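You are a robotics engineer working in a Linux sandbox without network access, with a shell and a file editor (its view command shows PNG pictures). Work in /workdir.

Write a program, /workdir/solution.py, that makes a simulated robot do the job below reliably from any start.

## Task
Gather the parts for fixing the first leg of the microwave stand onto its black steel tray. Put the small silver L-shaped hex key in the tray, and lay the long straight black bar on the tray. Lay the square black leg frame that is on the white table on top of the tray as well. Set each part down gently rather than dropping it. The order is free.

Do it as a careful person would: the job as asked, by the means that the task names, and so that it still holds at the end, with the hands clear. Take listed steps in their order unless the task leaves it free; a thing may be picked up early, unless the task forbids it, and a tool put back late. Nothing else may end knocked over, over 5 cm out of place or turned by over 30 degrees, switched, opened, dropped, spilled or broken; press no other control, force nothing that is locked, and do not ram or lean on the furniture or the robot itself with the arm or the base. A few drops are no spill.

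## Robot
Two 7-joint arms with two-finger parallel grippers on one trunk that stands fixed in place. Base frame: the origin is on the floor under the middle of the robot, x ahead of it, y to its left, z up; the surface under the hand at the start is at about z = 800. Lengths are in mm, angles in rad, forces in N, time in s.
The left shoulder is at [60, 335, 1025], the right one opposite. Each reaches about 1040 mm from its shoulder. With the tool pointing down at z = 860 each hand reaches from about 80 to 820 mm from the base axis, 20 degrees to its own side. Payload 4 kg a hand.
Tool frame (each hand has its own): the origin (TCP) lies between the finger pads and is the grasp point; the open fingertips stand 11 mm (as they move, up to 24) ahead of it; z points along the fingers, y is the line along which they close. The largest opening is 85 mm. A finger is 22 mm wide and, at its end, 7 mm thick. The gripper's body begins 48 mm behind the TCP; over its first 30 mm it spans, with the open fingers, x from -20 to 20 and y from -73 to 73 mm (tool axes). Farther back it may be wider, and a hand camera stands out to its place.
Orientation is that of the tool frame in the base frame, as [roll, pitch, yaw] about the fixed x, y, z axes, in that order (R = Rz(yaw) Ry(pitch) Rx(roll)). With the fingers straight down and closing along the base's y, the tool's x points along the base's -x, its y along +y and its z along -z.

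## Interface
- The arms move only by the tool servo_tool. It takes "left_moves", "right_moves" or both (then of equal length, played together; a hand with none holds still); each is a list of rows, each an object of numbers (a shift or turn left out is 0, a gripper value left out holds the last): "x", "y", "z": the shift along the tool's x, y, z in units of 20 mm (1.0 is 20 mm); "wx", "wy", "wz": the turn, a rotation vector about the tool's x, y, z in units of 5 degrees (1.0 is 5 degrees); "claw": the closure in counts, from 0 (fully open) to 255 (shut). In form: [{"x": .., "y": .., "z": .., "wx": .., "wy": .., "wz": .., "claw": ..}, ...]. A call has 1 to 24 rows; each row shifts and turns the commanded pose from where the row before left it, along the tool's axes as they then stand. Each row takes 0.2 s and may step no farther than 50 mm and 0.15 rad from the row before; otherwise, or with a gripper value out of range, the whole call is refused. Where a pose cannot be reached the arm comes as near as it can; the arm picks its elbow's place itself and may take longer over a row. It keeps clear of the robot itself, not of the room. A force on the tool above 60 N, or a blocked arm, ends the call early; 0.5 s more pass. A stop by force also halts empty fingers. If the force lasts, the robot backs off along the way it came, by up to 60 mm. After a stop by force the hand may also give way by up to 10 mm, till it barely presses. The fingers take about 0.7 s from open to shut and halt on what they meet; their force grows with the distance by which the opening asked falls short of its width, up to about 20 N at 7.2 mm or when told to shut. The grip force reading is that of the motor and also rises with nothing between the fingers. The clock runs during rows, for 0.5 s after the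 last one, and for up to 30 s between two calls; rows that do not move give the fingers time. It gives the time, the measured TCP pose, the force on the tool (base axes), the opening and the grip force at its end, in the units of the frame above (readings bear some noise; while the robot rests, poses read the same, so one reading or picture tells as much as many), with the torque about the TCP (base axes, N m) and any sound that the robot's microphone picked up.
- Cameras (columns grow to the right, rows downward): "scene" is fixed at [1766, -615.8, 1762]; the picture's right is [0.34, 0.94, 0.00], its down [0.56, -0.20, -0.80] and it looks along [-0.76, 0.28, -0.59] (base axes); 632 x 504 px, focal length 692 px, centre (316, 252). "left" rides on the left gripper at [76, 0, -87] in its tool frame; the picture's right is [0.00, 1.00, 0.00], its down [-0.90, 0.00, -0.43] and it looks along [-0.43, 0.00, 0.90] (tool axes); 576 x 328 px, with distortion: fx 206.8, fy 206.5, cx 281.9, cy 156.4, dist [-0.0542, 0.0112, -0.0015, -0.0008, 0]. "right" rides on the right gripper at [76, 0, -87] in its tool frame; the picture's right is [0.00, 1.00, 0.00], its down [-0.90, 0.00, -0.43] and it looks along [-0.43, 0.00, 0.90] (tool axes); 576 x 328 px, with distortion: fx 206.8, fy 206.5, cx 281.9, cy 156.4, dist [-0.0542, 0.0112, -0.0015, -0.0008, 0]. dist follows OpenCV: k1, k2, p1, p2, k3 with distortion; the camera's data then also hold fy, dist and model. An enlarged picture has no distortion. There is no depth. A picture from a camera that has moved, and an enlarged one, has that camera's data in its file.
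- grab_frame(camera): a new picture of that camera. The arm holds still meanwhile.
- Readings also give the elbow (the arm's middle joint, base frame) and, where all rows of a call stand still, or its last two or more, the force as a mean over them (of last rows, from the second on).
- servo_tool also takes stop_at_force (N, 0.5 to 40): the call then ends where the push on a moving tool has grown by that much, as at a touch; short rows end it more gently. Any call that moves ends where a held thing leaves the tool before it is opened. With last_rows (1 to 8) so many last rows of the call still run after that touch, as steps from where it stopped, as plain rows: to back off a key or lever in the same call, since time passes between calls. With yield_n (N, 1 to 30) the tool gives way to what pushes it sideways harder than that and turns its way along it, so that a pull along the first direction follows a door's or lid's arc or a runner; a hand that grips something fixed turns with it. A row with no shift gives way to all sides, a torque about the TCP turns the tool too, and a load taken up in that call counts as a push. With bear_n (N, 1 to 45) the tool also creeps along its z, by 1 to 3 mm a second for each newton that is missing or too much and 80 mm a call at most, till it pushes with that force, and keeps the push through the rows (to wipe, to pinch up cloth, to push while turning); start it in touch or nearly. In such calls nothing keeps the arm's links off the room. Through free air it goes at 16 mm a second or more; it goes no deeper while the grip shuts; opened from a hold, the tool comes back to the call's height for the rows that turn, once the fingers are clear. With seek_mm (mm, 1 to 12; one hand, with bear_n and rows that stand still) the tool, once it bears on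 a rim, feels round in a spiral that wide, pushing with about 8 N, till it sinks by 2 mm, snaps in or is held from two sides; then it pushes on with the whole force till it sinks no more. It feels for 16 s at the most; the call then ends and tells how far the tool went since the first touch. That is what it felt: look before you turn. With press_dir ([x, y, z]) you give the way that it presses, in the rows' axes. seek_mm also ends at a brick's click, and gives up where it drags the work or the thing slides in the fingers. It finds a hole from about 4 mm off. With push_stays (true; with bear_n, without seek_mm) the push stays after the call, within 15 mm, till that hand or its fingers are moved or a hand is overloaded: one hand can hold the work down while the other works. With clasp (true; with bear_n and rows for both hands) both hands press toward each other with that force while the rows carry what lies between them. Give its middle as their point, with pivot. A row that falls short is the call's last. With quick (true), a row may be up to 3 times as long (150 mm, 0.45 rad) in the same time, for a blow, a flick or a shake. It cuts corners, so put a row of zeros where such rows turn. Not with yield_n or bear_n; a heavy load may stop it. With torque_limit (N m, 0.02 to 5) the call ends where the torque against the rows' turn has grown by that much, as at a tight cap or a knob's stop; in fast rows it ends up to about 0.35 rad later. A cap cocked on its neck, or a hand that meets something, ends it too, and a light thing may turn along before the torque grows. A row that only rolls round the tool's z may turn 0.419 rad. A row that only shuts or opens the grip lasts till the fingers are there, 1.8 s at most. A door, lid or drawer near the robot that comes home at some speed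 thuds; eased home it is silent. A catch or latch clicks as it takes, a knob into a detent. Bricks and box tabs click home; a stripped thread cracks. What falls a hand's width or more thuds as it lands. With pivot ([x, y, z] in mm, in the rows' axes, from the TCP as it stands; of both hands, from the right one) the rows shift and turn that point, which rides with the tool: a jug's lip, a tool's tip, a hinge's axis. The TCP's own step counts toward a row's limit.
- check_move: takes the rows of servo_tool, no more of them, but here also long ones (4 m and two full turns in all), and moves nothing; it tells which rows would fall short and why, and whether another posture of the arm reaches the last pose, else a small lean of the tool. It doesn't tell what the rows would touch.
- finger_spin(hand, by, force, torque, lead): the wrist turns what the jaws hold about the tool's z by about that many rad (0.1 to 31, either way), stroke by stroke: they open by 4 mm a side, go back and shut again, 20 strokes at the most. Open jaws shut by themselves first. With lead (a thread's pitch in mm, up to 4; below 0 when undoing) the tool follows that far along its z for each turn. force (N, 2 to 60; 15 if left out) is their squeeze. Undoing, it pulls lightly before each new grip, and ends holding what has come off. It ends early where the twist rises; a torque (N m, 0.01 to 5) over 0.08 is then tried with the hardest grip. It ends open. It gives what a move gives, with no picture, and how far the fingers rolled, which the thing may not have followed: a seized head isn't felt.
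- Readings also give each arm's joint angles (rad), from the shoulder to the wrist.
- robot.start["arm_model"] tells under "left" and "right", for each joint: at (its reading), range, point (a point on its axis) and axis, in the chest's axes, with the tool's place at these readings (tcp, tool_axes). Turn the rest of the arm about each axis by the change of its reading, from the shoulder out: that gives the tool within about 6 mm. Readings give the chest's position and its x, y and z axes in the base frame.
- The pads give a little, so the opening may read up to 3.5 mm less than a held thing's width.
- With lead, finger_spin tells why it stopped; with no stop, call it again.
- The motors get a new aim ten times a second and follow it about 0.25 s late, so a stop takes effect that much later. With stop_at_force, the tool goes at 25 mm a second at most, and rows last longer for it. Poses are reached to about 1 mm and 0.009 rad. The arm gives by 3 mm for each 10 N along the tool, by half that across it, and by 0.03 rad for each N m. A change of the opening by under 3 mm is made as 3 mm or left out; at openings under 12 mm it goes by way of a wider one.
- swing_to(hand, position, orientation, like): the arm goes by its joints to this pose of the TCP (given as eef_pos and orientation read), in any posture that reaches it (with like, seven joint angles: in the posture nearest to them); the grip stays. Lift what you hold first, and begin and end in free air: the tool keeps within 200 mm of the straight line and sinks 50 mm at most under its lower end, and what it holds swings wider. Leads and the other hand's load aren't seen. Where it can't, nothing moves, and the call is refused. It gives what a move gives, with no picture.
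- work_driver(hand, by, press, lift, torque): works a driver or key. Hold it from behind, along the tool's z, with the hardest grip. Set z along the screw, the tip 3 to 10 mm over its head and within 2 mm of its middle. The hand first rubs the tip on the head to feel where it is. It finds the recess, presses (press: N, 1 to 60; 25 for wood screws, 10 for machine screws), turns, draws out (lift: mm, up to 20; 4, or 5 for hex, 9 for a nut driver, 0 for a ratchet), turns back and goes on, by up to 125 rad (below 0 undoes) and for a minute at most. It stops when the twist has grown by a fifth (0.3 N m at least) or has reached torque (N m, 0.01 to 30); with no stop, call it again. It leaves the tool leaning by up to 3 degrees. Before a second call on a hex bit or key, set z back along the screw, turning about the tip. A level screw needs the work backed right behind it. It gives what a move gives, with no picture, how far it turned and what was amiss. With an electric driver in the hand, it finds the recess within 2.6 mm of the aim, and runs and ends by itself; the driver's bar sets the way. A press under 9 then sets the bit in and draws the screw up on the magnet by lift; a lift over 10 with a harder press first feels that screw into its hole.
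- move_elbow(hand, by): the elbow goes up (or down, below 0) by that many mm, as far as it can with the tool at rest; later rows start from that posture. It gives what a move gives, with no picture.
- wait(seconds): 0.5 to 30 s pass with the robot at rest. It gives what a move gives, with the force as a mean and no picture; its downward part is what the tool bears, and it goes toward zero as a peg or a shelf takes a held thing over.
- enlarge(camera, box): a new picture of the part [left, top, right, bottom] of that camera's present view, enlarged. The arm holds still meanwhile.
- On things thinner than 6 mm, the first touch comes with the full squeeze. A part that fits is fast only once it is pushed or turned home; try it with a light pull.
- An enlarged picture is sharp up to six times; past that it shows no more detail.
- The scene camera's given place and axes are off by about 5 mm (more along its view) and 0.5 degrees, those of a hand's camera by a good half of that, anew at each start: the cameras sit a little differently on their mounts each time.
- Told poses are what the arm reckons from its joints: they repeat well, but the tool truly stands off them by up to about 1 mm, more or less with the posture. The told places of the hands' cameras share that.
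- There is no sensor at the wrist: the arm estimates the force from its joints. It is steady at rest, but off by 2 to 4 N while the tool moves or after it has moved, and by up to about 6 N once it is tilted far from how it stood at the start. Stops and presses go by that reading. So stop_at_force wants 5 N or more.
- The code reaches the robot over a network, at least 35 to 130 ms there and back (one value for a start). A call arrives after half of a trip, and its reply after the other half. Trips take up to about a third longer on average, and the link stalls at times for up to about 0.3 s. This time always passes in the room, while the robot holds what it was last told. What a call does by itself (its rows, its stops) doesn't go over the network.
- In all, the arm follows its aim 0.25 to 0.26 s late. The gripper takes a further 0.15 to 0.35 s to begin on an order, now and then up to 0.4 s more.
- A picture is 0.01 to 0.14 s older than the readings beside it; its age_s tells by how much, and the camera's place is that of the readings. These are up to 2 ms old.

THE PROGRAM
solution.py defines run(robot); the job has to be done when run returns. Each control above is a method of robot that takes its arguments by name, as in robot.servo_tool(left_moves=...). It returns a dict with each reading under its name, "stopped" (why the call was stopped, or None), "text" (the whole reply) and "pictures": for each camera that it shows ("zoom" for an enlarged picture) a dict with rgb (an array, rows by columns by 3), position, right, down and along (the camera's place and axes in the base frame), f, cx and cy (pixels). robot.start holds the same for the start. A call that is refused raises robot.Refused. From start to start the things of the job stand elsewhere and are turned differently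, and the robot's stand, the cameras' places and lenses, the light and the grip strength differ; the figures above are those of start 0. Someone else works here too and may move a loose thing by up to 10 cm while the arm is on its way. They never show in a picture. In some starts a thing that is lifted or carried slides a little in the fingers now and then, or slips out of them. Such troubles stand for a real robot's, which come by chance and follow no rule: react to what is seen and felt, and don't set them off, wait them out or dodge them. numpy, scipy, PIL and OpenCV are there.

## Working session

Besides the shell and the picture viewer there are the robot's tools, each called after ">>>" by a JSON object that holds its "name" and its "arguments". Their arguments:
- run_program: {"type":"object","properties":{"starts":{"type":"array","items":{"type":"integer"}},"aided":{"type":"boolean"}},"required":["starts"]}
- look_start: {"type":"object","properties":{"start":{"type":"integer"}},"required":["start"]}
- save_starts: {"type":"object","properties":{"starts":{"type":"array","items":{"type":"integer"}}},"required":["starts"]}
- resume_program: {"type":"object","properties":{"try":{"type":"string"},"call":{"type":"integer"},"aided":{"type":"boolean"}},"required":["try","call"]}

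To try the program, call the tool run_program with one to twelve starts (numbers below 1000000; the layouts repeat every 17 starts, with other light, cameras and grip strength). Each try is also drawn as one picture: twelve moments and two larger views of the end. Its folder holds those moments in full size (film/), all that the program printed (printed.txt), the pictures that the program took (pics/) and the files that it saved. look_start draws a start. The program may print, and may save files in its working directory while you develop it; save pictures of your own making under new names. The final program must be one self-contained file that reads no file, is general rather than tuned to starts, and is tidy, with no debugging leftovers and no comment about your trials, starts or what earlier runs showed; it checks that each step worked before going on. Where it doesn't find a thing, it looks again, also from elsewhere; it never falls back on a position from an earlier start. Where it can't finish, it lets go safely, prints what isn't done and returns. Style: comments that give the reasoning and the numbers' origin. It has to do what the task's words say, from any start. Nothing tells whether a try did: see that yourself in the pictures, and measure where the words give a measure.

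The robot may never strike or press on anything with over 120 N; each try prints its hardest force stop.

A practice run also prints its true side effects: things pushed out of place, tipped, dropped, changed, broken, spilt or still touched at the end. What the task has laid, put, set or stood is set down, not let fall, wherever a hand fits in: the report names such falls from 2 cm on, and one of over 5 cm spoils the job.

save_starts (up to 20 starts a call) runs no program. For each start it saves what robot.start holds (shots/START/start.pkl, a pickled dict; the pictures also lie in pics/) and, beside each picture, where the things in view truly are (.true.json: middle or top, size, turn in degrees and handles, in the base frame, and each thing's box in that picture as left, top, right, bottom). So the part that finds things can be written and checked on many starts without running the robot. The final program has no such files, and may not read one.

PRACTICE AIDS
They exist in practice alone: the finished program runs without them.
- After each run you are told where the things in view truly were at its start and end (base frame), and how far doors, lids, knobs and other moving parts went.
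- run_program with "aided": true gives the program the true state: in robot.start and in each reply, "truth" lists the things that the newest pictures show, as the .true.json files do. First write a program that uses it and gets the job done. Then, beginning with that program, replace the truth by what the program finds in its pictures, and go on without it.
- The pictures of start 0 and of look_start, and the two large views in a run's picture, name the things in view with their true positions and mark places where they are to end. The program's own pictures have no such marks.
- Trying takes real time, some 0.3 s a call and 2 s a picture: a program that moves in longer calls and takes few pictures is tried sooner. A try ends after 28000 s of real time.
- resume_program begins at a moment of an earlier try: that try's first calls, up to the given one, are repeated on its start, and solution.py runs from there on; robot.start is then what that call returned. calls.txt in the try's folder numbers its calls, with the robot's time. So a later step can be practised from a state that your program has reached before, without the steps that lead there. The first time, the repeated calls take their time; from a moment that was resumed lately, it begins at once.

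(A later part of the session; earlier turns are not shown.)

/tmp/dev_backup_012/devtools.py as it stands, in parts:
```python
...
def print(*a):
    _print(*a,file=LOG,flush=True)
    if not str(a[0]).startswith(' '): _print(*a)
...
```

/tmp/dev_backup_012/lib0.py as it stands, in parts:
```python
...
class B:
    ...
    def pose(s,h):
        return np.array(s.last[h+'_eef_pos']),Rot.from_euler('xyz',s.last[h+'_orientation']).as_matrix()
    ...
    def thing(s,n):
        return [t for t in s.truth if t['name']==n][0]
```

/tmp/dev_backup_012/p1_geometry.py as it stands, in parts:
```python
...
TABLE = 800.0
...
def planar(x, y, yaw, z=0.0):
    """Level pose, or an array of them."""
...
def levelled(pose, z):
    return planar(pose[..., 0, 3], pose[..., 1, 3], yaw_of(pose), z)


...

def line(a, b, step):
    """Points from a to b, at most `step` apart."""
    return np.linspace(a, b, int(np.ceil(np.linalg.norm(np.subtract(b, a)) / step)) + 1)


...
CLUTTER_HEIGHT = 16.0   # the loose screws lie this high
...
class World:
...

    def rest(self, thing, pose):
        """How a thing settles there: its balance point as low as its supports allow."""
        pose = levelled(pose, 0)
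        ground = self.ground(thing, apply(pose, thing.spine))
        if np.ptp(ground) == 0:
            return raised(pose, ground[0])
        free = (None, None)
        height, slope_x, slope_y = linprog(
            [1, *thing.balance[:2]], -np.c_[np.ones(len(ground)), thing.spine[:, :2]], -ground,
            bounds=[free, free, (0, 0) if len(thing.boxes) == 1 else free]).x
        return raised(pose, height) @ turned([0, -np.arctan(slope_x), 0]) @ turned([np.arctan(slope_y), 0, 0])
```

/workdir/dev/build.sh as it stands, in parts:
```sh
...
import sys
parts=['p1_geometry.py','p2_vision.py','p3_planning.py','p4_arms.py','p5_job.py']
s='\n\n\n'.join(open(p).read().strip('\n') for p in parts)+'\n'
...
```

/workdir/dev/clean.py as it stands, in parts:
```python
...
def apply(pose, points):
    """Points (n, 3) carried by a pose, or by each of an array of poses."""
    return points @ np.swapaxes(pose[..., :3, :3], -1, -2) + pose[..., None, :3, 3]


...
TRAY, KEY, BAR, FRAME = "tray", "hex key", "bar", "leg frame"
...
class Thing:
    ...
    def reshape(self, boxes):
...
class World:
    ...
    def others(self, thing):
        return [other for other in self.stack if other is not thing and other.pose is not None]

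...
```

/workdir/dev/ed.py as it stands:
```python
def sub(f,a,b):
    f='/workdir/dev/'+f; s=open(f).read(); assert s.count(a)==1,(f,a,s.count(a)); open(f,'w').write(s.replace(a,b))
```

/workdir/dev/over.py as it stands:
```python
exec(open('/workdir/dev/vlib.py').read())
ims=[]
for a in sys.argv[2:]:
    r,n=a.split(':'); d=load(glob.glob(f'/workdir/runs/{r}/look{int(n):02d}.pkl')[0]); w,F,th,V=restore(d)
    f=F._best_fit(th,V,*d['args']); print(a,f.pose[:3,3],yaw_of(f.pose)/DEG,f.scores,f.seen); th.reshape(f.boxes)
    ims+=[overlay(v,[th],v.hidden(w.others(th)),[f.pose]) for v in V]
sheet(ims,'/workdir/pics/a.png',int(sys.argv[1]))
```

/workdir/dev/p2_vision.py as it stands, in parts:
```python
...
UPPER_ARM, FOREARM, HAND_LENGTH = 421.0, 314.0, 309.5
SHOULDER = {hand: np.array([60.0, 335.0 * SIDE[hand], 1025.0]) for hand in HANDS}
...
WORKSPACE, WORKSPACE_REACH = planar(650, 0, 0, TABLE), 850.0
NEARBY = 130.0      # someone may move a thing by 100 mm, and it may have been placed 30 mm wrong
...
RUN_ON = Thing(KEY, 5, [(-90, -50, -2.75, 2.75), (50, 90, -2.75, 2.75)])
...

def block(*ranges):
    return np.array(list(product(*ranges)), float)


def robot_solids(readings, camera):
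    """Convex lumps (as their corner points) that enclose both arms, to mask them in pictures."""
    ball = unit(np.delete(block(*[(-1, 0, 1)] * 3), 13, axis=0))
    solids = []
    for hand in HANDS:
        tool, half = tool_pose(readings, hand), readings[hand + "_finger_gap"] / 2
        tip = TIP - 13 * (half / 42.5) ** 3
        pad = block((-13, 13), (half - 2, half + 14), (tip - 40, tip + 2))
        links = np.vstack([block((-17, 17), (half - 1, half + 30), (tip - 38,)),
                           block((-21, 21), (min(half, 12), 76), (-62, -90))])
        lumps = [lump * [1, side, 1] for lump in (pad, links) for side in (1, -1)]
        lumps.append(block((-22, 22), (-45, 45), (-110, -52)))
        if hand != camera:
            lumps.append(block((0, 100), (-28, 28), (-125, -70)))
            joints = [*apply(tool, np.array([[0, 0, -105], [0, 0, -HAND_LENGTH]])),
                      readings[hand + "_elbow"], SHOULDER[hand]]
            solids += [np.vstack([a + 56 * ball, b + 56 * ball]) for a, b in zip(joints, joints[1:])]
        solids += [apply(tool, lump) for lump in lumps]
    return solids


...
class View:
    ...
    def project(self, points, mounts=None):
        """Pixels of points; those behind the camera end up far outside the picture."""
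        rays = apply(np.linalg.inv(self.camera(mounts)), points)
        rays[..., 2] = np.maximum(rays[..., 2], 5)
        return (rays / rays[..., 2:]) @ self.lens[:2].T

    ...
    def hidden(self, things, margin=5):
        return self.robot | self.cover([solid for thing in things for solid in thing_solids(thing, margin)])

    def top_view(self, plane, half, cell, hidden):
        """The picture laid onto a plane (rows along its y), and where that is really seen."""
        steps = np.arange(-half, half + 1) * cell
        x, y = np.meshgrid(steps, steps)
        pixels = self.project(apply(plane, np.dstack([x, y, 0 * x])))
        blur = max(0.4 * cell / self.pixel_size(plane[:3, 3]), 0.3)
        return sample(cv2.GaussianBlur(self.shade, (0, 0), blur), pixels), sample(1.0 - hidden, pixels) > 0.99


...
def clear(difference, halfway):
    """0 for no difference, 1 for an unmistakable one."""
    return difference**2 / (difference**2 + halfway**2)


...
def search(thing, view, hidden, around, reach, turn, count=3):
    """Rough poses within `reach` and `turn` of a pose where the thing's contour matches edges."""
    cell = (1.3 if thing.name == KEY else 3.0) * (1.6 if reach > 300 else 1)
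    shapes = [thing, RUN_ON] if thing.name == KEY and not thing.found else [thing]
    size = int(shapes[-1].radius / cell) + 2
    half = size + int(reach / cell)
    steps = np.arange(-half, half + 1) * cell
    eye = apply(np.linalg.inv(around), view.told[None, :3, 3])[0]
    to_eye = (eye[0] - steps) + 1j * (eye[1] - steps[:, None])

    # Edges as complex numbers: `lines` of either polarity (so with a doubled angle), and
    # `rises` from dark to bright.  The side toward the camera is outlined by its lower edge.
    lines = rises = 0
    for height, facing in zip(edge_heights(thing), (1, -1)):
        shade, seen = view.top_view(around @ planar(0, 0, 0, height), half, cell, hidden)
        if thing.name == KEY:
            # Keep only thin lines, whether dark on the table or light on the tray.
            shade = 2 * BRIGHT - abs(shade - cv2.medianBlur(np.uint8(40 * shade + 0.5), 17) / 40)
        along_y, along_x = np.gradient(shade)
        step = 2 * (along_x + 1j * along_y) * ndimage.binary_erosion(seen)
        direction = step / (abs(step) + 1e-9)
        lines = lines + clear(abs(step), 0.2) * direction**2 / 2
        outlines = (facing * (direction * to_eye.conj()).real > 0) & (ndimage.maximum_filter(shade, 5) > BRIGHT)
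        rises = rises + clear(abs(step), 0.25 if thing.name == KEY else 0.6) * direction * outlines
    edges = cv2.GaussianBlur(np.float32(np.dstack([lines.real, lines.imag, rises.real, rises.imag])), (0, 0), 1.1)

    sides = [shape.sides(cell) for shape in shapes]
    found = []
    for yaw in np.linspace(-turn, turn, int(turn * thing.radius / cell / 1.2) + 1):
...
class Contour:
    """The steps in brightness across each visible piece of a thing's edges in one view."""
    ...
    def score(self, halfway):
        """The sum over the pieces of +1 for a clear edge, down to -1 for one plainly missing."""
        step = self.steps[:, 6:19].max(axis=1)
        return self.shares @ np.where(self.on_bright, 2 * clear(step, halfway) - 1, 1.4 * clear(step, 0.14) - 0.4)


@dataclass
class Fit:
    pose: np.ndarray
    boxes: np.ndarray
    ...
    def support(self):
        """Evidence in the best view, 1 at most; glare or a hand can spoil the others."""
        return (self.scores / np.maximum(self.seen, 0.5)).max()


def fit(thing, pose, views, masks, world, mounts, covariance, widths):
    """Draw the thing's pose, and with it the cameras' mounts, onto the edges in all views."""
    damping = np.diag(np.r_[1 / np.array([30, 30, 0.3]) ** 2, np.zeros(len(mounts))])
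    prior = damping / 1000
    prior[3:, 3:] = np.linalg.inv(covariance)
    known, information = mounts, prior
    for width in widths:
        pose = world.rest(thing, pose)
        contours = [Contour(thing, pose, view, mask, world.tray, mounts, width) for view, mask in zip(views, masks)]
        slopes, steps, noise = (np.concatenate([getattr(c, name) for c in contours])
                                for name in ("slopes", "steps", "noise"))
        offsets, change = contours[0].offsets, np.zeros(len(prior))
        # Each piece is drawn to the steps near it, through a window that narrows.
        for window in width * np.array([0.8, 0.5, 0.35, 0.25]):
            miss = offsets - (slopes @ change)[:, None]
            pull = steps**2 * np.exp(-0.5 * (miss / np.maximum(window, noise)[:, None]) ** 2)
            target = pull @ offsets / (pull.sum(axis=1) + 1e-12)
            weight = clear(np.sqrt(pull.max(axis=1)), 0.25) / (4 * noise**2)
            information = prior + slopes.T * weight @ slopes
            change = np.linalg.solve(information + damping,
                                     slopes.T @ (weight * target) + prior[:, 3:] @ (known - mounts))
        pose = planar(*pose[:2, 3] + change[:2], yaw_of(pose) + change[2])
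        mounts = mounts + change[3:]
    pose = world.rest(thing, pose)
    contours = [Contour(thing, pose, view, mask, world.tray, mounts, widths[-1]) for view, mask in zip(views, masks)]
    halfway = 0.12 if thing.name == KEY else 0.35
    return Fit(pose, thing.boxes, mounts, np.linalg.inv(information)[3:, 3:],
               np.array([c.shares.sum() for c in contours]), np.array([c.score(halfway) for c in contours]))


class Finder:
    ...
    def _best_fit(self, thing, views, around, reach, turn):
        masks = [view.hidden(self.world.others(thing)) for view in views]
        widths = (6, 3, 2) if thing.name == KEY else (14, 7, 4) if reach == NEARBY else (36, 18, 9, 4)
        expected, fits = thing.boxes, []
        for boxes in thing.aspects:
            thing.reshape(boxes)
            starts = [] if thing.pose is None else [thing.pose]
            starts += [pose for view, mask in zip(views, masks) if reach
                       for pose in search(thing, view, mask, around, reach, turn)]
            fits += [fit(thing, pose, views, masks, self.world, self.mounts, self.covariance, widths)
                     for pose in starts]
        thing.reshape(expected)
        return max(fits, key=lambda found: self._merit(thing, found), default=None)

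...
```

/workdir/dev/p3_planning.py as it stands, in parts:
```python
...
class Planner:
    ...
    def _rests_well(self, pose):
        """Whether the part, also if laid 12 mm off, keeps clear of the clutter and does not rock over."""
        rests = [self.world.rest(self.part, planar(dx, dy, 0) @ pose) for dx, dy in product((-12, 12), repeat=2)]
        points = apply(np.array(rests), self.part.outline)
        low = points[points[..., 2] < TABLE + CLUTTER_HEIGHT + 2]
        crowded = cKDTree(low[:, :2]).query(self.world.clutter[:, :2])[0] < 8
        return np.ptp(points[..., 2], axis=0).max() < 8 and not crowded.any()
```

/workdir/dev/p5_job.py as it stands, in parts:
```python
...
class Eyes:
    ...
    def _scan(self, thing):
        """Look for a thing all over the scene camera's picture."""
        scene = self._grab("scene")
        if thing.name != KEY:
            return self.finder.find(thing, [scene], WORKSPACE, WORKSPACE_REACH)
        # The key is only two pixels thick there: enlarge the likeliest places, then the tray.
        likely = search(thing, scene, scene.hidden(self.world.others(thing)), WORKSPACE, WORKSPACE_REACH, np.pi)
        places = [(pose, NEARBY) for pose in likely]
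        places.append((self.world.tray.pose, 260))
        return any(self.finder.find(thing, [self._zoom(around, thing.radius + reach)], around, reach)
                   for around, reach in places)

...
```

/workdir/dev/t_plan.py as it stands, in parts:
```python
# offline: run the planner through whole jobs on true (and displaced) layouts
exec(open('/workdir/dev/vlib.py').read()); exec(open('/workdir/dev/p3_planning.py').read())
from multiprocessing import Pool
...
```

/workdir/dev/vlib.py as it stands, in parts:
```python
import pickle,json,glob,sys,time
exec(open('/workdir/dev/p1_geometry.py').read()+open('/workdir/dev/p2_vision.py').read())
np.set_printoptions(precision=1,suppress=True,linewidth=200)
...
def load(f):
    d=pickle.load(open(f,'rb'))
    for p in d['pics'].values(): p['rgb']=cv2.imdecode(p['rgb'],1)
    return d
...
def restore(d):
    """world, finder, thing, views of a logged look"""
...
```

>>> {"name": "run_program", "arguments": {"starts": [4,208,210,235,216,271,276,200,202,223,228,245], "aided": true}}

```text
start 4: the program ran to its end; ended at 55 s after 9 calls; force stops 0; side effects: none; picture: runs/020_start4/film.png
truly, at the start (base frame, mm): hex key middle [259.0, 454.0, 802.0], turned -53.0 degrees; steel tray middle [394.0, 115.0, 811.0], turned 90.0 degrees; brace bar middle [768.0, 296.0, 809.0], turned 69.0 degrees; leg frame middle [799.0, -439.0, 809.0], turned 159.0 degrees; screw middle [315.0, -281.0, 805.0], turned -116.0 degrees; screw middle [313.0, -297.0, 805.0], turned -116.0 degrees; screw middle [295.0, -354.0, 805.0], turned 56.0 degrees; screw middle [287.0, -363.0, 805.0], turned -121.0 degrees; screw middle [281.0, -373.0, 805.0], turned 59.0 degrees; screw middle [275.0, -383.0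, 805.0], turned -123.0 degrees
truly, at the end (base frame, mm): hex key middle [259.0, 454.0, 802.0], turned -53.0 degrees; steel tray middle [394.0, 115.0, 811.0], turned 90.0 degrees; brace bar middle [768.0, 296.0, 809.0], turned 69.0 degrees; leg frame middle [799.0, -439.0, 809.0], turned 159.0 degrees; screw middle [275.0, -383.0, 805.0], turned -123.0 degrees; screw middle [281.0, -373.0, 805.0], turned 59.0 degrees; screw middle [287.0, -363.0, 805.0], turned -121.0 degrees; screw middle [295.0, -354.0, 805.0], turned 56.0 degrees; screw middle [313.0, -297.0, 805.0], turned -116.0 degrees; screw middle [315.0, -281.0, 805.0], turned -116.0 degrees
cand [243. 446.] 2 0.55 [1.]
cand [1450.  -10.] 2 0.81 [0.7]
cand [1450.  -11.] 2 0.81 [0.7]
cand [1450.  -12.] 2 0.82 [0.7]
cand [ 127. -290.] 2 0.33 [1.]
cand [ 127. -335.] 2 0.04 [1.1]

start 208: the program ran to its end; ended at 56 s after 9 calls; force stops 0; side effects: none; picture: runs/020_start208/film.png
truly, at the start (base frame, mm): hex key middle [259.0, 454.0, 802.0], turned -53.0 degrees; steel tray middle [394.0, 115.0, 811.0], turned 90.0 degrees; brace bar middle [768.0, 296.0, 809.0], turned 69.0 degrees; leg frame middle [799.0, -439.0, 809.0], turned 159.0 degrees; screw middle [315.0, -281.0, 805.0], turned -116.0 degrees; screw middle [313.0, -297.0, 805.0], turned -116.0 degrees; screw middle [295.0, -354.0, 805.0], turned 56.0 degrees; screw middle [287.0, -363.0, 805.0], turned -121.0 degrees; screw middle [281.0, -373.0, 805.0], turned 59.0 degrees; screw middle [275.0, -383.0, 805.0], turned -123.0 degrees
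truly, at the end (base frame, mm): hex key middle [259.0, 454.0, 802.0], turned -53.0 degrees; steel tray middle [394.0, 115.0, 811.0], turned 90.0 degrees; brace bar middle [768.0, 296.0, 809.0], turned 69.0 degrees; leg frame middle [799.0, -439.0, 809.0], turned 159.0 degrees; screw middle [275.0, -383.0, 805.0], turned -123.0 degrees; screw middle [281.0, -373.0, 805.0], turned 59.0 degrees; screw middle [287.0, -363.0, 805.0], turned -121.0 degrees; screw middle [295.0, -354.0, 805.0], turned 56.0 degrees; screw middle [313.0, -297.0, 805.0], turned -116.0 degrees; screw middle [315.0, -281.0, 805.0], turned -116.0 degrees
cand [1381. -607.] 2 0.73 [0.8]
cand [ 944. -814.] 2 0.17 [0.9]
cand [245. 446.] 2 0.77 [1.]
cand [ -1. -99.] 2 0.22 [1.3]
cand [136. 254.] 2 -0.28 [1.]
cand [ 134. -456.] 2 0.20 [1.1]

start 210: the program ran to its end; ended at 56 s after 9 calls; force stops 0; side effects: none; picture: runs/020_start210/film.png
truly, at the start (base frame, mm): hex key middle [497.0, 534.0, 802.0], turned 26.0 degrees; steel tray middle [374.0, 104.0, 811.0], turned 3.0 degrees; brace bar middle [712.0, 116.0, 809.0], turned -87.0 degrees; leg frame middle [717.0, -491.0, 809.0], turned 15.0 degrees
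truly, at the end (base frame, mm): hex key middle [497.0, 534.0, 802.0], turned 26.0 degrees; steel tray middle [374.0, 104.0, 811.0], turned 3.0 degrees; brace bar middle [712.0, 116.0, 809.0], turned -87.0 degrees; leg frame middle [717.0, -491.0, 809.0], turned 15.0 degrees; screw middle [275.0, -433.0, 805.0], turned -123.0 degrees; screw middle [281.0, -423.0, 805.0], turned 59.0 degrees; screw middle [287.0, -413.0, 805.0], turned -121.0 degrees; screw middle [295.0, -404.0, 805.0], turned 56.0 degrees; screw middle [313.0, -347.0, 805.0], turned -116.0 degrees; screw middle [315.0, -331.0, 805.0], turned -116.0 degrees
cand [504. 523.] 2 0.89 [1.]
cand [ 953. -851.] 2 0.21 [0.8]
cand [1422. -376.] 2 0.11 [1.]
cand [-225.  122.] 2 0.23 [1.5]
cand [-10. -25.] 2 0.41 [1.5]
cand [ 335. -343.] 2 -0.31 [1.]

start 235: the program ran to its end; ended at 55 s after 9 calls; force stops 0; side effects: none; picture: runs/020_start235/film.png
truly, at the start (base frame, mm): hex key middle [293.0, 348.0, 802.0], turned -93.0 degrees; steel tray middle [444.0, -35.0, 811.0], turned 90.0 degrees; brace bar middle [801.0, 173.0, 809.0], turned -84.0 degrees; leg frame middle [710.0, -532.0, 809.0], turned 9.0 degrees; screw middle [365.0, -431.0, 805.0], turned -116.0 degrees; screw middle [363.0, -447.0, 805.0], turned -116.0 degrees; screw middle [345.0, -504.0, 805.0], turned 56.0 degrees; screw middle [337.0, -512.0, 805.0], turned -121.0 degrees; screw middle [331.0, -523.0, 805.0], turned 59.0 degrees; screw middle [325.0, -532.0, 805.0], turned -123.0 degrees
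truly, at the end (base frame, mm): hex key middle [293.0, 348.0, 802.0], turned -93.0 degrees; steel tray middle [444.0, -35.0, 811.0], turned 90.0 degrees; brace bar middle [801.0, 173.0, 809.0], turned -84.0 degrees; leg frame middle [710.0, -532.0, 809.0], turned 9.0 degrees; screw middle [325.0, -532.0, 805.0], turned -123.0 degrees; screw middle [331.0, -523.0, 805.0], turned 59.0 degrees; screw middle [337.0, -512.0, 805.0], turned -121.0 degrees; screw middle [345.0, -504.0, 805.0], turned 56.0 degrees; screw middle [363.0, -447.0, 805.0], turned -116.0 degrees; screw middle [365.0, -431.0, 805.0], turned -116.0 degrees
cand [  67. -423.] 2 -0.48 [1.1]
cand [ 354. -515.] 2 -0.08 [1.]
cand [1303. -312.] 2 0.02 [1.1]
cand [1302. -312.] 2 0.11 [1.1]
cand [273. 355.] 2 0.59 [1.]
cand [1302.  -92.] 2 0.05 [0.8]

start 216: the program ran to its end; ended at 54 s after 9 calls; force stops 0; side effects: none; picture: runs/020_start216/film.png
truly, at the start (base frame, mm): hex key middle [474.0, 347.0, 802.0], turned 6.0 degrees; steel tray middle [444.0, 15.0, 811.0], turned 90.0 degrees; brace bar middle [931.0, 127.0, 809.0], turned -159.0 degrees; leg frame middle [695.0, -517.0, 809.0], turned -75.0 degrees; screw middle [365.0, -381.0, 805.0], turned -116.0 degrees; screw middle [363.0, -397.0, 805.0], turned -116.0 degrees; screw middle [345.0, -454.0, 805.0], turned 56.0 degrees; screw middle [337.0, -462.0, 805.0], turned -121.0 degrees; screw middle [331.0, -473.0, 805.0], turned 59.0 degrees; screw middle [325.0, -482.0, 805.0], turned -123.0 degrees
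truly, at the end (base frame, mm): hex key middle [474.0, 347.0, 802.0], turned 6.0 degrees; steel tray middle [444.0, 15.0, 811.0], turned 90.0 degrees; brace bar middle [931.0, 127.0, 809.0], turned -159.0 degrees; leg frame middle [695.0, -517.0, 809.0], turned -75.0 degrees; screw middle [325.0, -482.0, 805.0], turned -123.0 degrees; screw middle [331.0, -473.0, 805.0], turned 59.0 degrees; screw middle [337.0, -462.0, 805.0], turned -121.0 degrees; screw middle [345.0, -454.0, 805.0], turned 56.0 degrees; screw middle [363.0, -397.0, 805.0], turned -116.0 degrees; screw middle [365.0, -381.0, 805.0], turned -116.0 degrees
cand [470. 334.] 2 0.82 [1.]
cand [1466. -397.] 2 0.07 [1.1]
cand [1466. -397.] 2 0.07 [1.1]
cand [ 311. -475.] 2 -0.01 [1.]
cand [ -29. -319.] 2 -0.43 [1.]
cand [ 311. -475.] 2 -0.05 [1.]

start 271: the program ran to its end; ended at 56 s after 9 calls; force stops 0; side effects: none; picture: runs/020_start271/film.png
truly, at the start (base frame, mm): hex key middle [632.0, 406.0, 802.0], turned -87.0 degrees; steel tray middle [467.0, 81.0, 811.0], turned 87.0 degrees; brace bar middle [913.0, 231.0, 809.0], turned -54.0 degrees; leg frame middle [839.0, -503.0, 809.0], turned 90.0 degrees; screw middle [415.0, -331.0, 805.0], turned -116.0 degrees; screw middle [413.0, -347.0, 805.0], turned -116.0 degrees; screw middle [395.0, -404.0, 805.0], turned 56.0 degrees; screw middle [387.0, -412.0, 805.0], turned -121.0 degrees; screw middle [381.0, -422.0, 805.0], turned 59.0 degrees; screw middle [375.0, -432.0, 805.0], turned -123.0 degrees
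truly, at the end (base frame, mm): hex key middle [632.0, 406.0, 802.0], turned -87.0 degrees; steel tray middle [467.0, 81.0, 811.0], turned 87.0 degrees; brace bar middle [913.0, 231.0, 809.0], turned -54.0 degrees; leg frame middle [839.0, -503.0, 809.0], turned 90.0 degrees; screw middle [375.0, -432.0, 805.0], turned -123.0 degrees; screw middle [381.0, -422.0, 805.0], turned 59.0 degrees; screw middle [387.0, -412.0, 805.0], turned -121.0 degrees; screw middle [395.0, -404.0, 805.0], turned 56.0 degrees; screw middle [413.0, -347.0, 805.0], turned -116.0 degrees; screw middle [415.0, -331.0, 805.0], turned -116.0 degrees
cand [619. 407.] 2 0.71 [1.]
cand [240. 280.] 2 0.62 [0.6]
cand [ 122. -516.] 2 -0.27 [1.]
cand [ 128. -517.] 2 -0.17 [0.7]
cand [ 358. -427.] 2 -0.08 [1.]
cand [-16.  -2.] 2 0.34 [1.5]

start 276: the program ran to its end; ended at 55 s after 9 calls; force stops 0; side effects: none; picture: runs/020_start276/film.png
truly, at the start (base frame, mm): hex key middle [259.0, 454.0, 802.0], turned -53.0 degrees; steel tray middle [394.0, 115.0, 811.0], turned 90.0 degrees; brace bar middle [768.0, 296.0, 809.0], turned 69.0 degrees; leg frame middle [799.0, -439.0, 809.0], turned 159.0 degrees; screw middle [315.0, -281.0, 805.0], turned -116.0 degrees; screw middle [313.0, -297.0, 805.0], turned -116.0 degrees; screw middle [295.0, -354.0, 805.0], turned 56.0 degrees; screw middle [287.0, -363.0, 805.0], turned -121.0 degrees; screw middle [281.0, -373.0, 805.0], turned 59.0 degrees; screw middle [275.0, -383.0, 805.0], turned -123.0 degrees
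truly, at the end (base frame, mm): hex key middle [259.0, 454.0, 802.0], turned -53.0 degrees; steel tray middle [394.0, 115.0, 811.0], turned 90.0 degrees; brace bar middle [768.0, 296.0, 809.0], turned 69.0 degrees; leg frame middle [799.0, -439.0, 809.0], turned 159.0 degrees; screw middle [275.0, -383.0, 805.0], turned -123.0 degrees; screw middle [281.0, -373.0, 805.0], turned 59.0 degrees; screw middle [287.0, -363.0, 805.0], turned -121.0 degrees; screw middle [295.0, -354.0, 805.0], turned 56.0 degrees; screw middle [313.0, -297.0, 805.0], turned -116.0 degrees; screw middle [315.0, -281.0, 805.0], turned -116.0 degrees
cand [242. 447.] 2 0.77 [1.]
cand [  97. -245.] 2 -0.06 [1.1]
cand [1211. -269.] 2 0.20 [1.]
cand [  97. -245.] 2 -0.06 [1.1]
cand [  97. -245.] 2 -0.06 [1.1]
cand [104. 652.] 2 -0.04 [1.]

start 200: the program ran to its end; ended at 51 s after 8 calls; force stops 0; side effects: none; picture: runs/020_start200/film.png
truly, at the start (base frame, mm): hex key middle [606.0, 464.0, 802.0], turned 119.0 degrees; steel tray middle [394.0, 115.0, 811.0], turned 90.0 degrees; brace bar middle [736.0, 119.0, 809.0], turned 73.0 degrees; leg frame middle [734.0, -416.0, 809.0], turned 2.0 degrees; screw middle [315.0, -281.0, 805.0], turned -116.0 degrees; screw middle [313.0, -297.0, 805.0], turned -116.0 degrees; screw middle [295.0, -354.0, 805.0], turned 56.0 degrees; screw middle [287.0, -363.0, 805.0], turned -121.0 degrees; screw middle [281.0, -373.0, 805.0], turned 59.0 degrees; screw middle [275.0, -383.0, 805.0], turned -123.0 degrees
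truly, at the end (base frame, mm): hex key middle [606.0, 464.0, 802.0], turned 119.0 degrees; steel tray middle [394.0, 115.0, 811.0], turned 90.0 degrees; brace bar middle [736.0, 119.0, 809.0], turned 73.0 degrees; leg frame middle [734.0, -416.0, 809.0], turned 2.0 degrees; screw middle [275.0, -383.0, 805.0], turned -123.0 degrees; screw middle [281.0, -373.0, 805.0], turned 59.0 degrees; screw middle [287.0, -363.0, 805.0], turned -121.0 degrees; screw middle [295.0, -354.0, 805.0], turned 56.0 degrees; screw middle [313.0, -297.0, 805.0], turned -116.0 degrees; screw middle [315.0, -281.0, 805.0], turned -116.0 degrees
cand [613. 473.] 2 0.70 [1.]
cand [ 39. 397.] 2 -0.08 [1.]
cand [ 897. -777.] 2 0.14 [1.]
cand [613. 473.] 2 0.70 [1.]
cand [1238. -106.] 2 0.02 [0.7]

start 202: the program ran to its end; ended at 55 s after 9 calls; force stops 0; side effects: none; picture: runs/020_start202/film.png
truly, at the start (base frame, mm): hex key middle [534.0, 462.0, 802.0], turned 67.0 degrees; steel tray middle [394.0, 15.0, 811.0], turned 90.0 degrees; brace bar middle [911.0, 6.0, 809.0], turned 139.0 degrees; leg frame middle [703.0, -543.0, 809.0], turned -165.0 degrees; screw middle [315.0, -381.0, 805.0], turned -116.0 degrees; screw middle [313.0, -397.0, 805.0], turned -116.0 degrees; screw middle [295.0, -454.0, 805.0], turned 56.0 degrees; screw middle [287.0, -463.0, 805.0], turned -121.0 degrees; screw middle [281.0, -473.0, 805.0], turned 59.0 degrees; screw middle [275.0, -483.0, 805.0], turned -123.0 degrees
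truly, at the end (base frame, mm): hex key middle [534.0, 462.0, 802.0], turned 67.0 degrees; steel tray middle [394.0, 15.0, 811.0], turned 90.0 degrees; brace bar middle [911.0, 6.0, 809.0], turned 139.0 degrees; leg frame middle [703.0, -543.0, 809.0], turned -165.0 degrees; screw middle [275.0, -483.0, 805.0], turned -123.0 degrees; screw middle [281.0, -473.0, 805.0], turned 59.0 degrees; screw middle [287.0, -463.0, 805.0], turned -121.0 degrees; screw middle [295.0, -454.0, 805.0], turned 56.0 degrees; screw middle [313.0, -397.0, 805.0], turned -116.0 degrees; screw middle [315.0, -381.0, 805.0], turned -116.0 degrees
cand [546. 462.] 2 0.84 [1.]
cand [-25. -40.] 2 0.20 [1.3]
cand [-16. -19.] 2 0.36 [1.5]
cand [546. 462.] 2 0.82 [1.]
cand [ 83. 375.] 2 -0.09 [1.1]
cand [ 99. 240.] 2 -0.10 [1.1]

start 223: the program ran to its end; ended at 49 s after 8 calls; force stops 0; side effects: none; picture: runs/020_start223/film.png
truly, at the start (base frame, mm): hex key middle [336.0, 591.0, 802.0], turned -80.0 degrees; steel tray middle [392.0, 131.0, 811.0], turned -172.0 degrees; brace bar middle [819.0, 293.0, 809.0], turned 70.0 degrees; leg frame middle [664.0, -421.0, 809.0], turned 24.0 degrees; screw middle [365.0, -281.0, 805.0], turned -116.0 degrees; screw middle [363.0, -297.0, 805.0], turned -116.0 degrees; screw middle [345.0, -354.0, 805.0], turned 56.0 degrees; screw middle [337.0, -363.0, 805.0], turned -121.0 degrees; screw middle [331.0, -373.0, 805.0], turned 59.0 degrees; screw middle [325.0, -383.0, 805.0], turned -123.0 degrees
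truly, at the end (base frame, mm): hex key middle [336.0, 591.0, 802.0], turned -80.0 degrees; steel tray middle [392.0, 131.0, 811.0], turned -172.0 degrees; brace bar middle [819.0, 293.0, 809.0], turned 70.0 degrees; leg frame middle [664.0, -421.0, 809.0], turned 24.0 degrees; screw middle [325.0, -383.0, 805.0], turned -123.0 degrees; screw middle [331.0, -373.0, 805.0], turned 59.0 degrees; screw middle [337.0, -363.0, 805.0], turned -121.0 degrees; screw middle [345.0, -354.0, 805.0], turned 56.0 degrees; screw middle [363.0, -297.0, 805.0], turned -116.0 degrees; screw middle [365.0, -281.0, 805.0], turned -116.0 degrees
cand [321. 591.] 2 0.81 [1.]
cand [  -5. -409.] 2 -0.61 [1.]
cand [1317. -378.] 2 -0.16 [1.]
cand [ 360. -364.] 2 0.14 [0.8]
cand [1309. -297.] 2 0.03 [1.1]

start 228: the program ran to its end; ended at 45 s after 7 calls; force stops 0; side effects: none; picture: runs/020_start228/film.png
truly, at the start (base frame, mm): hex key middle [551.0, 520.0, 802.0], turned -28.0 degrees; steel tray middle [425.0, 52.0, 811.0], turned -96.0 degrees; brace bar middle [711.0, 191.0, 809.0], turned -96.0 degrees; leg frame middle [635.0, -667.0, 809.0], turned -89.0 degrees; screw middle [365.0, -331.0, 805.0], turned -116.0 degrees; screw middle [363.0, -347.0, 805.0], turned -116.0 degrees; screw middle [345.0, -404.0, 805.0], turned 56.0 degrees; screw middle [337.0, -412.0, 805.0], turned -121.0 degrees; screw middle [331.0, -423.0, 805.0], turned 59.0 degrees; screw middle [325.0, -432.0, 805.0], turned -123.0 degrees
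truly, at the end (base frame, mm): hex key middle [551.0, 520.0, 802.0], turned -28.0 degrees; steel tray middle [425.0, 52.0, 811.0], turned -96.0 degrees; brace bar middle [711.0, 191.0, 809.0], turned -96.0 degrees; leg frame middle [635.0, -667.0, 809.0], turned -89.0 degrees; screw middle [325.0, -432.0, 805.0], turned -123.0 degrees; screw middle [331.0, -423.0, 805.0], turned 59.0 degrees; screw middle [337.0, -412.0, 805.0], turned -121.0 degrees; screw middle [345.0, -404.0, 805.0], turned 56.0 degrees; screw middle [363.0, -347.0, 805.0], turned -116.0 degrees; screw middle [365.0, -331.0, 805.0], turned -116.0 degrees
cand [546. 511.] 2 0.83 [1.]
cand [ 995. -893.] 2 0.13 [1.]
cand [ 993. -879.] 2 0.80 [1.]
cand [ 145. -363.] 2 -0.14 [1.1]

start 245: the program ran to its end; ended at 55 s after 9 calls; force stops 0; side effects: none; picture: runs/020_start245/film.png
truly, at the start (base frame, mm): hex key middle [551.0, 520.0, 802.0], turned -28.0 degrees; steel tray middle [425.0, 52.0, 811.0], turned -96.0 degrees; brace bar middle [711.0, 191.0, 809.0], turned -96.0 degrees; leg frame middle [635.0, -667.0, 809.0], turned -89.0 degrees; screw middle [365.0, -331.0, 805.0], turned -116.0 degrees; screw middle [363.0, -347.0, 805.0], turned -116.0 degrees; screw middle [345.0, -404.0, 805.0], turned 56.0 degrees; screw middle [337.0, -413.0, 805.0], turned -121.0 degrees; screw middle [331.0, -423.0, 805.0], turned 59.0 degrees
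truly, at the end (base frame, mm): hex key middle [551.0, 520.0, 802.0], turned -28.0 degrees; steel tray middle [425.0, 52.0, 811.0], turned -96.0 degrees; brace bar middle [711.0, 191.0, 809.0], turned -96.0 degrees; leg frame middle [635.0, -667.0, 809.0], turned -89.0 degrees; screw middle [325.0, -433.0, 805.0], turned -123.0 degrees; screw middle [331.0, -423.0, 805.0], turned 59.0 degrees; screw middle [337.0, -413.0, 805.0], turned -121.0 degrees; screw middle [345.0, -404.0, 805.0], turned 56.0 degrees; screw middle [363.0, -347.0, 805.0], turned -116.0 degrees; screw middle [365.0, -331.0, 805.0], turned -116.0 degrees
cand [542. 511.] 2 0.79 [1.]
cand [ 996. -892.] 2 0.04 [1.]
cand [124. 524.] 2 -0.04 [0.7]
cand [123. 468.] 2 -0.12 [1.]
cand [ 993. -877.] 2 0.58 [1.]
cand [ 124. -488.] 2 -0.16 [1.]
```

```bash
cd /workdir/dev; grep -v "\[\['KEY'.*\], \['KEY'" /tmp/key2.txt; python3 - <<'PY'
from ed import sub
sub('p2_vision.py','''    shapes = [thing, RUN_ON] if thing.name == KEY and not thing.found else [thing]
''','''    shapes = [thing, RUN_ON] if thing.name == KEY and reach > NEARBY else [thing]
''')
sub('p2_vision.py','''    to_eye = (eye[0] - steps) + 1j * (eye[1] - steps[:, None])
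''','''    to_eye = (eye[0] - steps) + 1j * (eye[1] - steps[:, None])
    possible = thing.name != KEY or within_reach(grid(around, half, cell))
''')
sub('p2_vision.py','''ndimage.binary_erosion(seen)
''','''ndimage.binary_erosion(seen & possible)
''')
sub('p2_vision.py','''        steps = np.arange(-half, half + 1) * cell
        x, y = np.meshgrid(steps, steps)
        pixels = self.project(apply(plane, np.dstack([x, y, 0 * x])))
''','''        pixels = self.project(grid(plane, half, cell))
''')
sub('p2_vision.py','''def robot_solids(readings, camera):''','''def grid(plane, half, cell):
    steps = np.arange(-half, half + 1) * cell
    x, y = np.meshgrid(steps, steps)
    return apply(plane, np.dstack([x, y, 0 * x]))


def within_reach(points):
    """In front of the robot, and no farther than a straight arm with a tilted hand gets."""
    away = np.hypot(points[..., 0] - SHOULDER["left"][0], abs(points[..., 1]) - SHOULDER["left"][1])
    return (points[..., 0] > 100) & (away < UPPER_ARM + FOREARM + 0.6 * HAND_LENGTH)


def robot_solids(readings, camera):''')
sub('p2_vision.py','''        return self.shares @ np.where(self.on_bright, 2 * clear(step, halfway) - 1, 1.4 * clear(step, 0.14) - 0.4)
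''','''        return self.shares @ np.where(self.on_bright, 2 * clear(step, halfway) - 1, 1.4 * clear(step, 0.14) - 0.4)

    def showing(self):
        """The share of the contour along which there is a strong edge."""
        return self.shares @ clear(self.steps[:, 6:19].max(axis=1), np.where(self.on_bright, 0.2, 0.6))
''')
sub('p2_vision.py','''    return Fit(pose, thing.boxes, mounts, np.linalg.inv(information)[3:, 3:],
               np.array([c.shares.sum() for c in contours]), np.array([c.score(halfway) for c in contours]))
''','''    scores = np.array([contour.score(halfway) for contour in contours])
    if thing.name == KEY:
        scores -= [2 * Contour(RUN_ON, pose, view, mask, world.tray, mounts, widths[-1]).showing()
                   for view, mask in zip(views, masks)]
    return Fit(pose, thing.boxes, mounts, np.linalg.inv(information)[3:, 3:],
               np.array([contour.shares.sum() for contour in contours]), scores)
''')
PY
cat > t_runon.py <<'PY'
exec(open('/workdir/dev/vlib.py').read())
for r in sorted(sum((glob.glob('/workdir/runs/'+a) for a in sys.argv[1:]),[])):
    o=[]
    for f in sorted(glob.glob(r+'/look*.pkl'),key=lambda f:int(f.split('look')[1][:-4])):
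        d=pickle.load(open(f,'rb'))
        if d['tag']!=KEY: continue
        d=load(f); w,F,th,V=restore(d); th.reshape(d['boxes']); M=[v.hidden(w.others(th)) for v in V]
        C=[Contour(th,d['pose'],v,m,w.tray,F.mounts,2) for v,m in zip(V,M)]
        g=fit(th,d['pose'],V,M,w,F.mounts,F.covariance,(6,3,2))
        pen=[2*Contour(RUN_ON,g.pose,v,m,w.tray,g.mounts,2).showing() for v,m in zip(V,M)]
        was=((g.scores+pen)/np.maximum(g.seen,.5)).max()
        if was>0.25 and ('020' in r or g.support()<0.6 or was-g.support()>0.1): o.append(f"{f.split('look')[1][:-4]}{g.pose[:2,3].round().astype(int).tolist()} {was:.2f}>{g.support():.2f}")
    print(r[14:],' | '.join(o),flush=True)
PY
python3 t_runon.py '020*' '012*' '014*' '015*'
```

```text
012_start15 
012_start16 
012_start2040 
012_start2041 11[615, 482] 0.57>0.57
012_start2042 11[320, 589] 0.58>0.58
012_start2043 
012_start2044 
012_start2045 11[711, 394] 0.54>0.54
012_start2046 11[505, 521] 0.47>0.47
012_start2047 11[542, 509] 0.34>0.33
012_start2048 11[406, 415] 0.56>0.56
012_start2049 
014_start0 
014_start14 17[279, 347] 0.60>0.59
014_start2 
014_start3 16[398, 569] 0.83>0.69 | 17[397, 567] 0.56>0.50
014_start5 17[713, 393] 0.53>0.53
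014_start8 
015_start0 
015_start1 11[613, 482] 0.52>0.52
015_start10 11[418, 457] 0.56>0.56 | 16[380, 300] 0.54>0.54 | 17[382, 300] 0.58>0.58 | 18[382, 299] 0.33>0.32
015_start14 11[280, 348] 0.59>0.59 | 18[371, 246] 0.77>0.63
015_start3 11[397, 567] 0.56>0.56
015_start4 09[1450, -10] 0.81>-0.08 | 16[1451, -10] 0.81>-0.08 | 24[1451, -10] 0.81>-0.08 | 32[1450, -9] 0.81>-0.08 | 40[1450, -9] 0.81>-0.08 | 47[1450, -10] 0.81>-0.08 | 55[1450, -10] 0.81>-0.08
015_start7 09[544, 508] 0.57>0.57 | 11[546, 507] 0.29>0.28 | 12[440, 324] 0.45>0.45 | 16[440, 326] 0.42>0.42 | 17[437, 326] 0.48>0.48
015_start9 
020_start200 06[613, 473] 0.70>0.70 | 09[613, 473] 0.70>0.70
020_start202 06[546, 462] 0.84>0.84 | 08[-16, -19] 0.36>0.15 | 09[546, 462] 0.82>0.82
020_start208 06[1381, -606] 0.68>-0.13 | 08[245, 446] 0.77>0.77
020_start210 06[504, 523] 0.89>0.89 | 10[-10, -25] 0.41>0.17
020_start216 06[470, 334] 0.82>0.82
020_start223 06[321, 591] 0.81>0.81
020_start228 06[546, 511] 0.83>0.83 | 08[993, -879] 0.80>0.53
020_start235 10[274, 354] 0.64>0.64
020_start245 06[542, 511] 0.79>0.79 | 10[993, -877] 0.58>0.39
020_start271 06[619, 407] 0.71>0.71 | 07[243, 273] 0.61>-0.26 | 11[-16, -2] 0.34>0.16
020_start276 06[242, 447] 0.77>0.77
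020_start4 06[243, 446] 0.55>0.55 | 07[1450, -10] 0.81>-0.07 | 08[1450, -12] 0.81>-0.08 | 09[1450, -12] 0.82>-0.14 | 10[127, -290] 0.33>-0.55
```

```bash
cd /workdir/dev; python3 - <<'PY'
from ed import sub
sub('p1_geometry.py','''    def rest(self, thing, pose):
        """How a thing settles there: its balance point as low as its supports allow."""
        pose = levelled(pose, 0)
        ground = self.ground(thing, apply(pose, thing.spine))
''','''    def rest(self, thing, pose, nudge=0):
        """How a thing settles there: its balance point as low as its supports allow."""
        pose = levelled(pose, 0)
        ground = self.ground(thing, apply(pose, thing.spine) + nudge)
''')
s=open('p1_geometry.py').read().rstrip('\n')+'''

    def telling_nudges(self, thing, pose):
        """Small errors of place that would each make a thing catch on a rim or rock another way."""
        nudges, heights = [], [apply(self.rest(thing, pose), thing.outline)[:, 2]]
        for nudge in block((-12, 12), (-12, 12), (0,)):
            height = apply(self.rest(thing, pose, nudge), thing.outline)[:, 2]
            if abs(height - heights).max(axis=1).min() > 6:
                nudges.append(nudge)
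                heights.append(height)
        return nudges
'''
open('p1_geometry.py','w').write(s)
sub('p2_vision.py','''def block(*ranges):
    return np.array(list(product(*ranges)), float)


''','')
sub('p1_geometry.py','''def line(a, b, step):''','''def block(*ranges):
    """Points with every combination of these coordinates."""
    return np.array(list(product(*ranges)), float)


def line(a, b, step):''')
sub('p2_vision.py','def fit(thing, pose, views, masks, world, mounts, covariance, widths):','def fit(thing, pose, nudge, views, masks, world, mounts, covariance, widths):')
sub('p2_vision.py','''        pose = world.rest(thing, pose)
        contours''','''        pose = world.rest(thing, pose, nudge)
        contours''')
sub('p2_vision.py','''    pose = world.rest(thing, pose)
    contours''','''    pose = world.rest(thing, pose, nudge)
    contours''')
sub('p2_vision.py','''            fits += [fit(thing, pose, views, masks, self.world, self.mounts, self.covariance, widths)
                     for pose in starts]
''','''            fits += [fit(thing, pose, nudge, views, masks, self.world, self.mounts, self.covariance, widths)
                     for pose in starts for nudge in [0] + self.world.telling_nudges(thing, pose)]
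''')
sub('p3_planning.py','''        """Whether the part, also if laid 12 mm off, keeps clear of the clutter and does not rock over."""
        rests = [self.world.rest(self.part, planar(dx, dy, 0) @ pose) for dx, dy in product((-12, 12), repeat=2)]
        points = apply(np.array(rests), self.part.outline)
        low = points[points[..., 2] < TABLE + CLUTTER_HEIGHT + 2]
        crowded = cKDTree(low[:, :2]).query(self.world.clutter[:, :2])[0] < 8
        return np.ptp(points[..., 2], axis=0).max() < 8 and not crowded.any()
''','''        """Whether the part lies steady there, and not on or close beside the clutter."""
        outline = apply(pose, self.part.outline)
        low = outline[outline[:, 2] < TABLE + CLUTTER_HEIGHT + 3]
        room = cKDTree(low[:, :2]).query(self.world.clutter[:, :2])[0]
        return (room > 20).all() and not self.world.telling_nudges(self.part, pose)
''')
sub('p5_job.py','''        likely = search(thing, scene, scene.hidden(self.world.others(thing)), WORKSPACE, WORKSPACE_REACH, np.pi)
        places = [(pose, NEARBY) for pose in likely]
''','''        hidden = scene.hidden(self.world.others(thing))
        places = [(pose, NEARBY) for pose in search(thing, scene, hidden, WORKSPACE, WORKSPACE_REACH, np.pi, 6)]
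''')
PY
sed -i 's/fit(th,d\[.pose.\],V/fit(th,d["pose"],0,V/' t_runon.py
python3 over.py 3 015_start14:44 015_start14:46 014_start0:55 014_start0:57 014_start0:61
```

```text
015_start14:44 [ 675.8 -475.   811.3] 8.768953287295982 [0.7 0.3] [0.9 0.4]
015_start14:46 [ 675.9 -474.9  811.3] 8.75325328557211 [0.7] [0.9]
014_start0:55 [ 526.  -394.1  811.8] -12.073851467490707 [0.6 0.3] [1.  0.5]
014_start0:57 [ 528.  -394.5  811.7] -12.14560526482064 [0.7] [1.]
014_start0:61 [ 528.6 -396.   811.7] -12.213693326366071 [0.5 0.1 0.1] [0.7 0.1 0.1]
```

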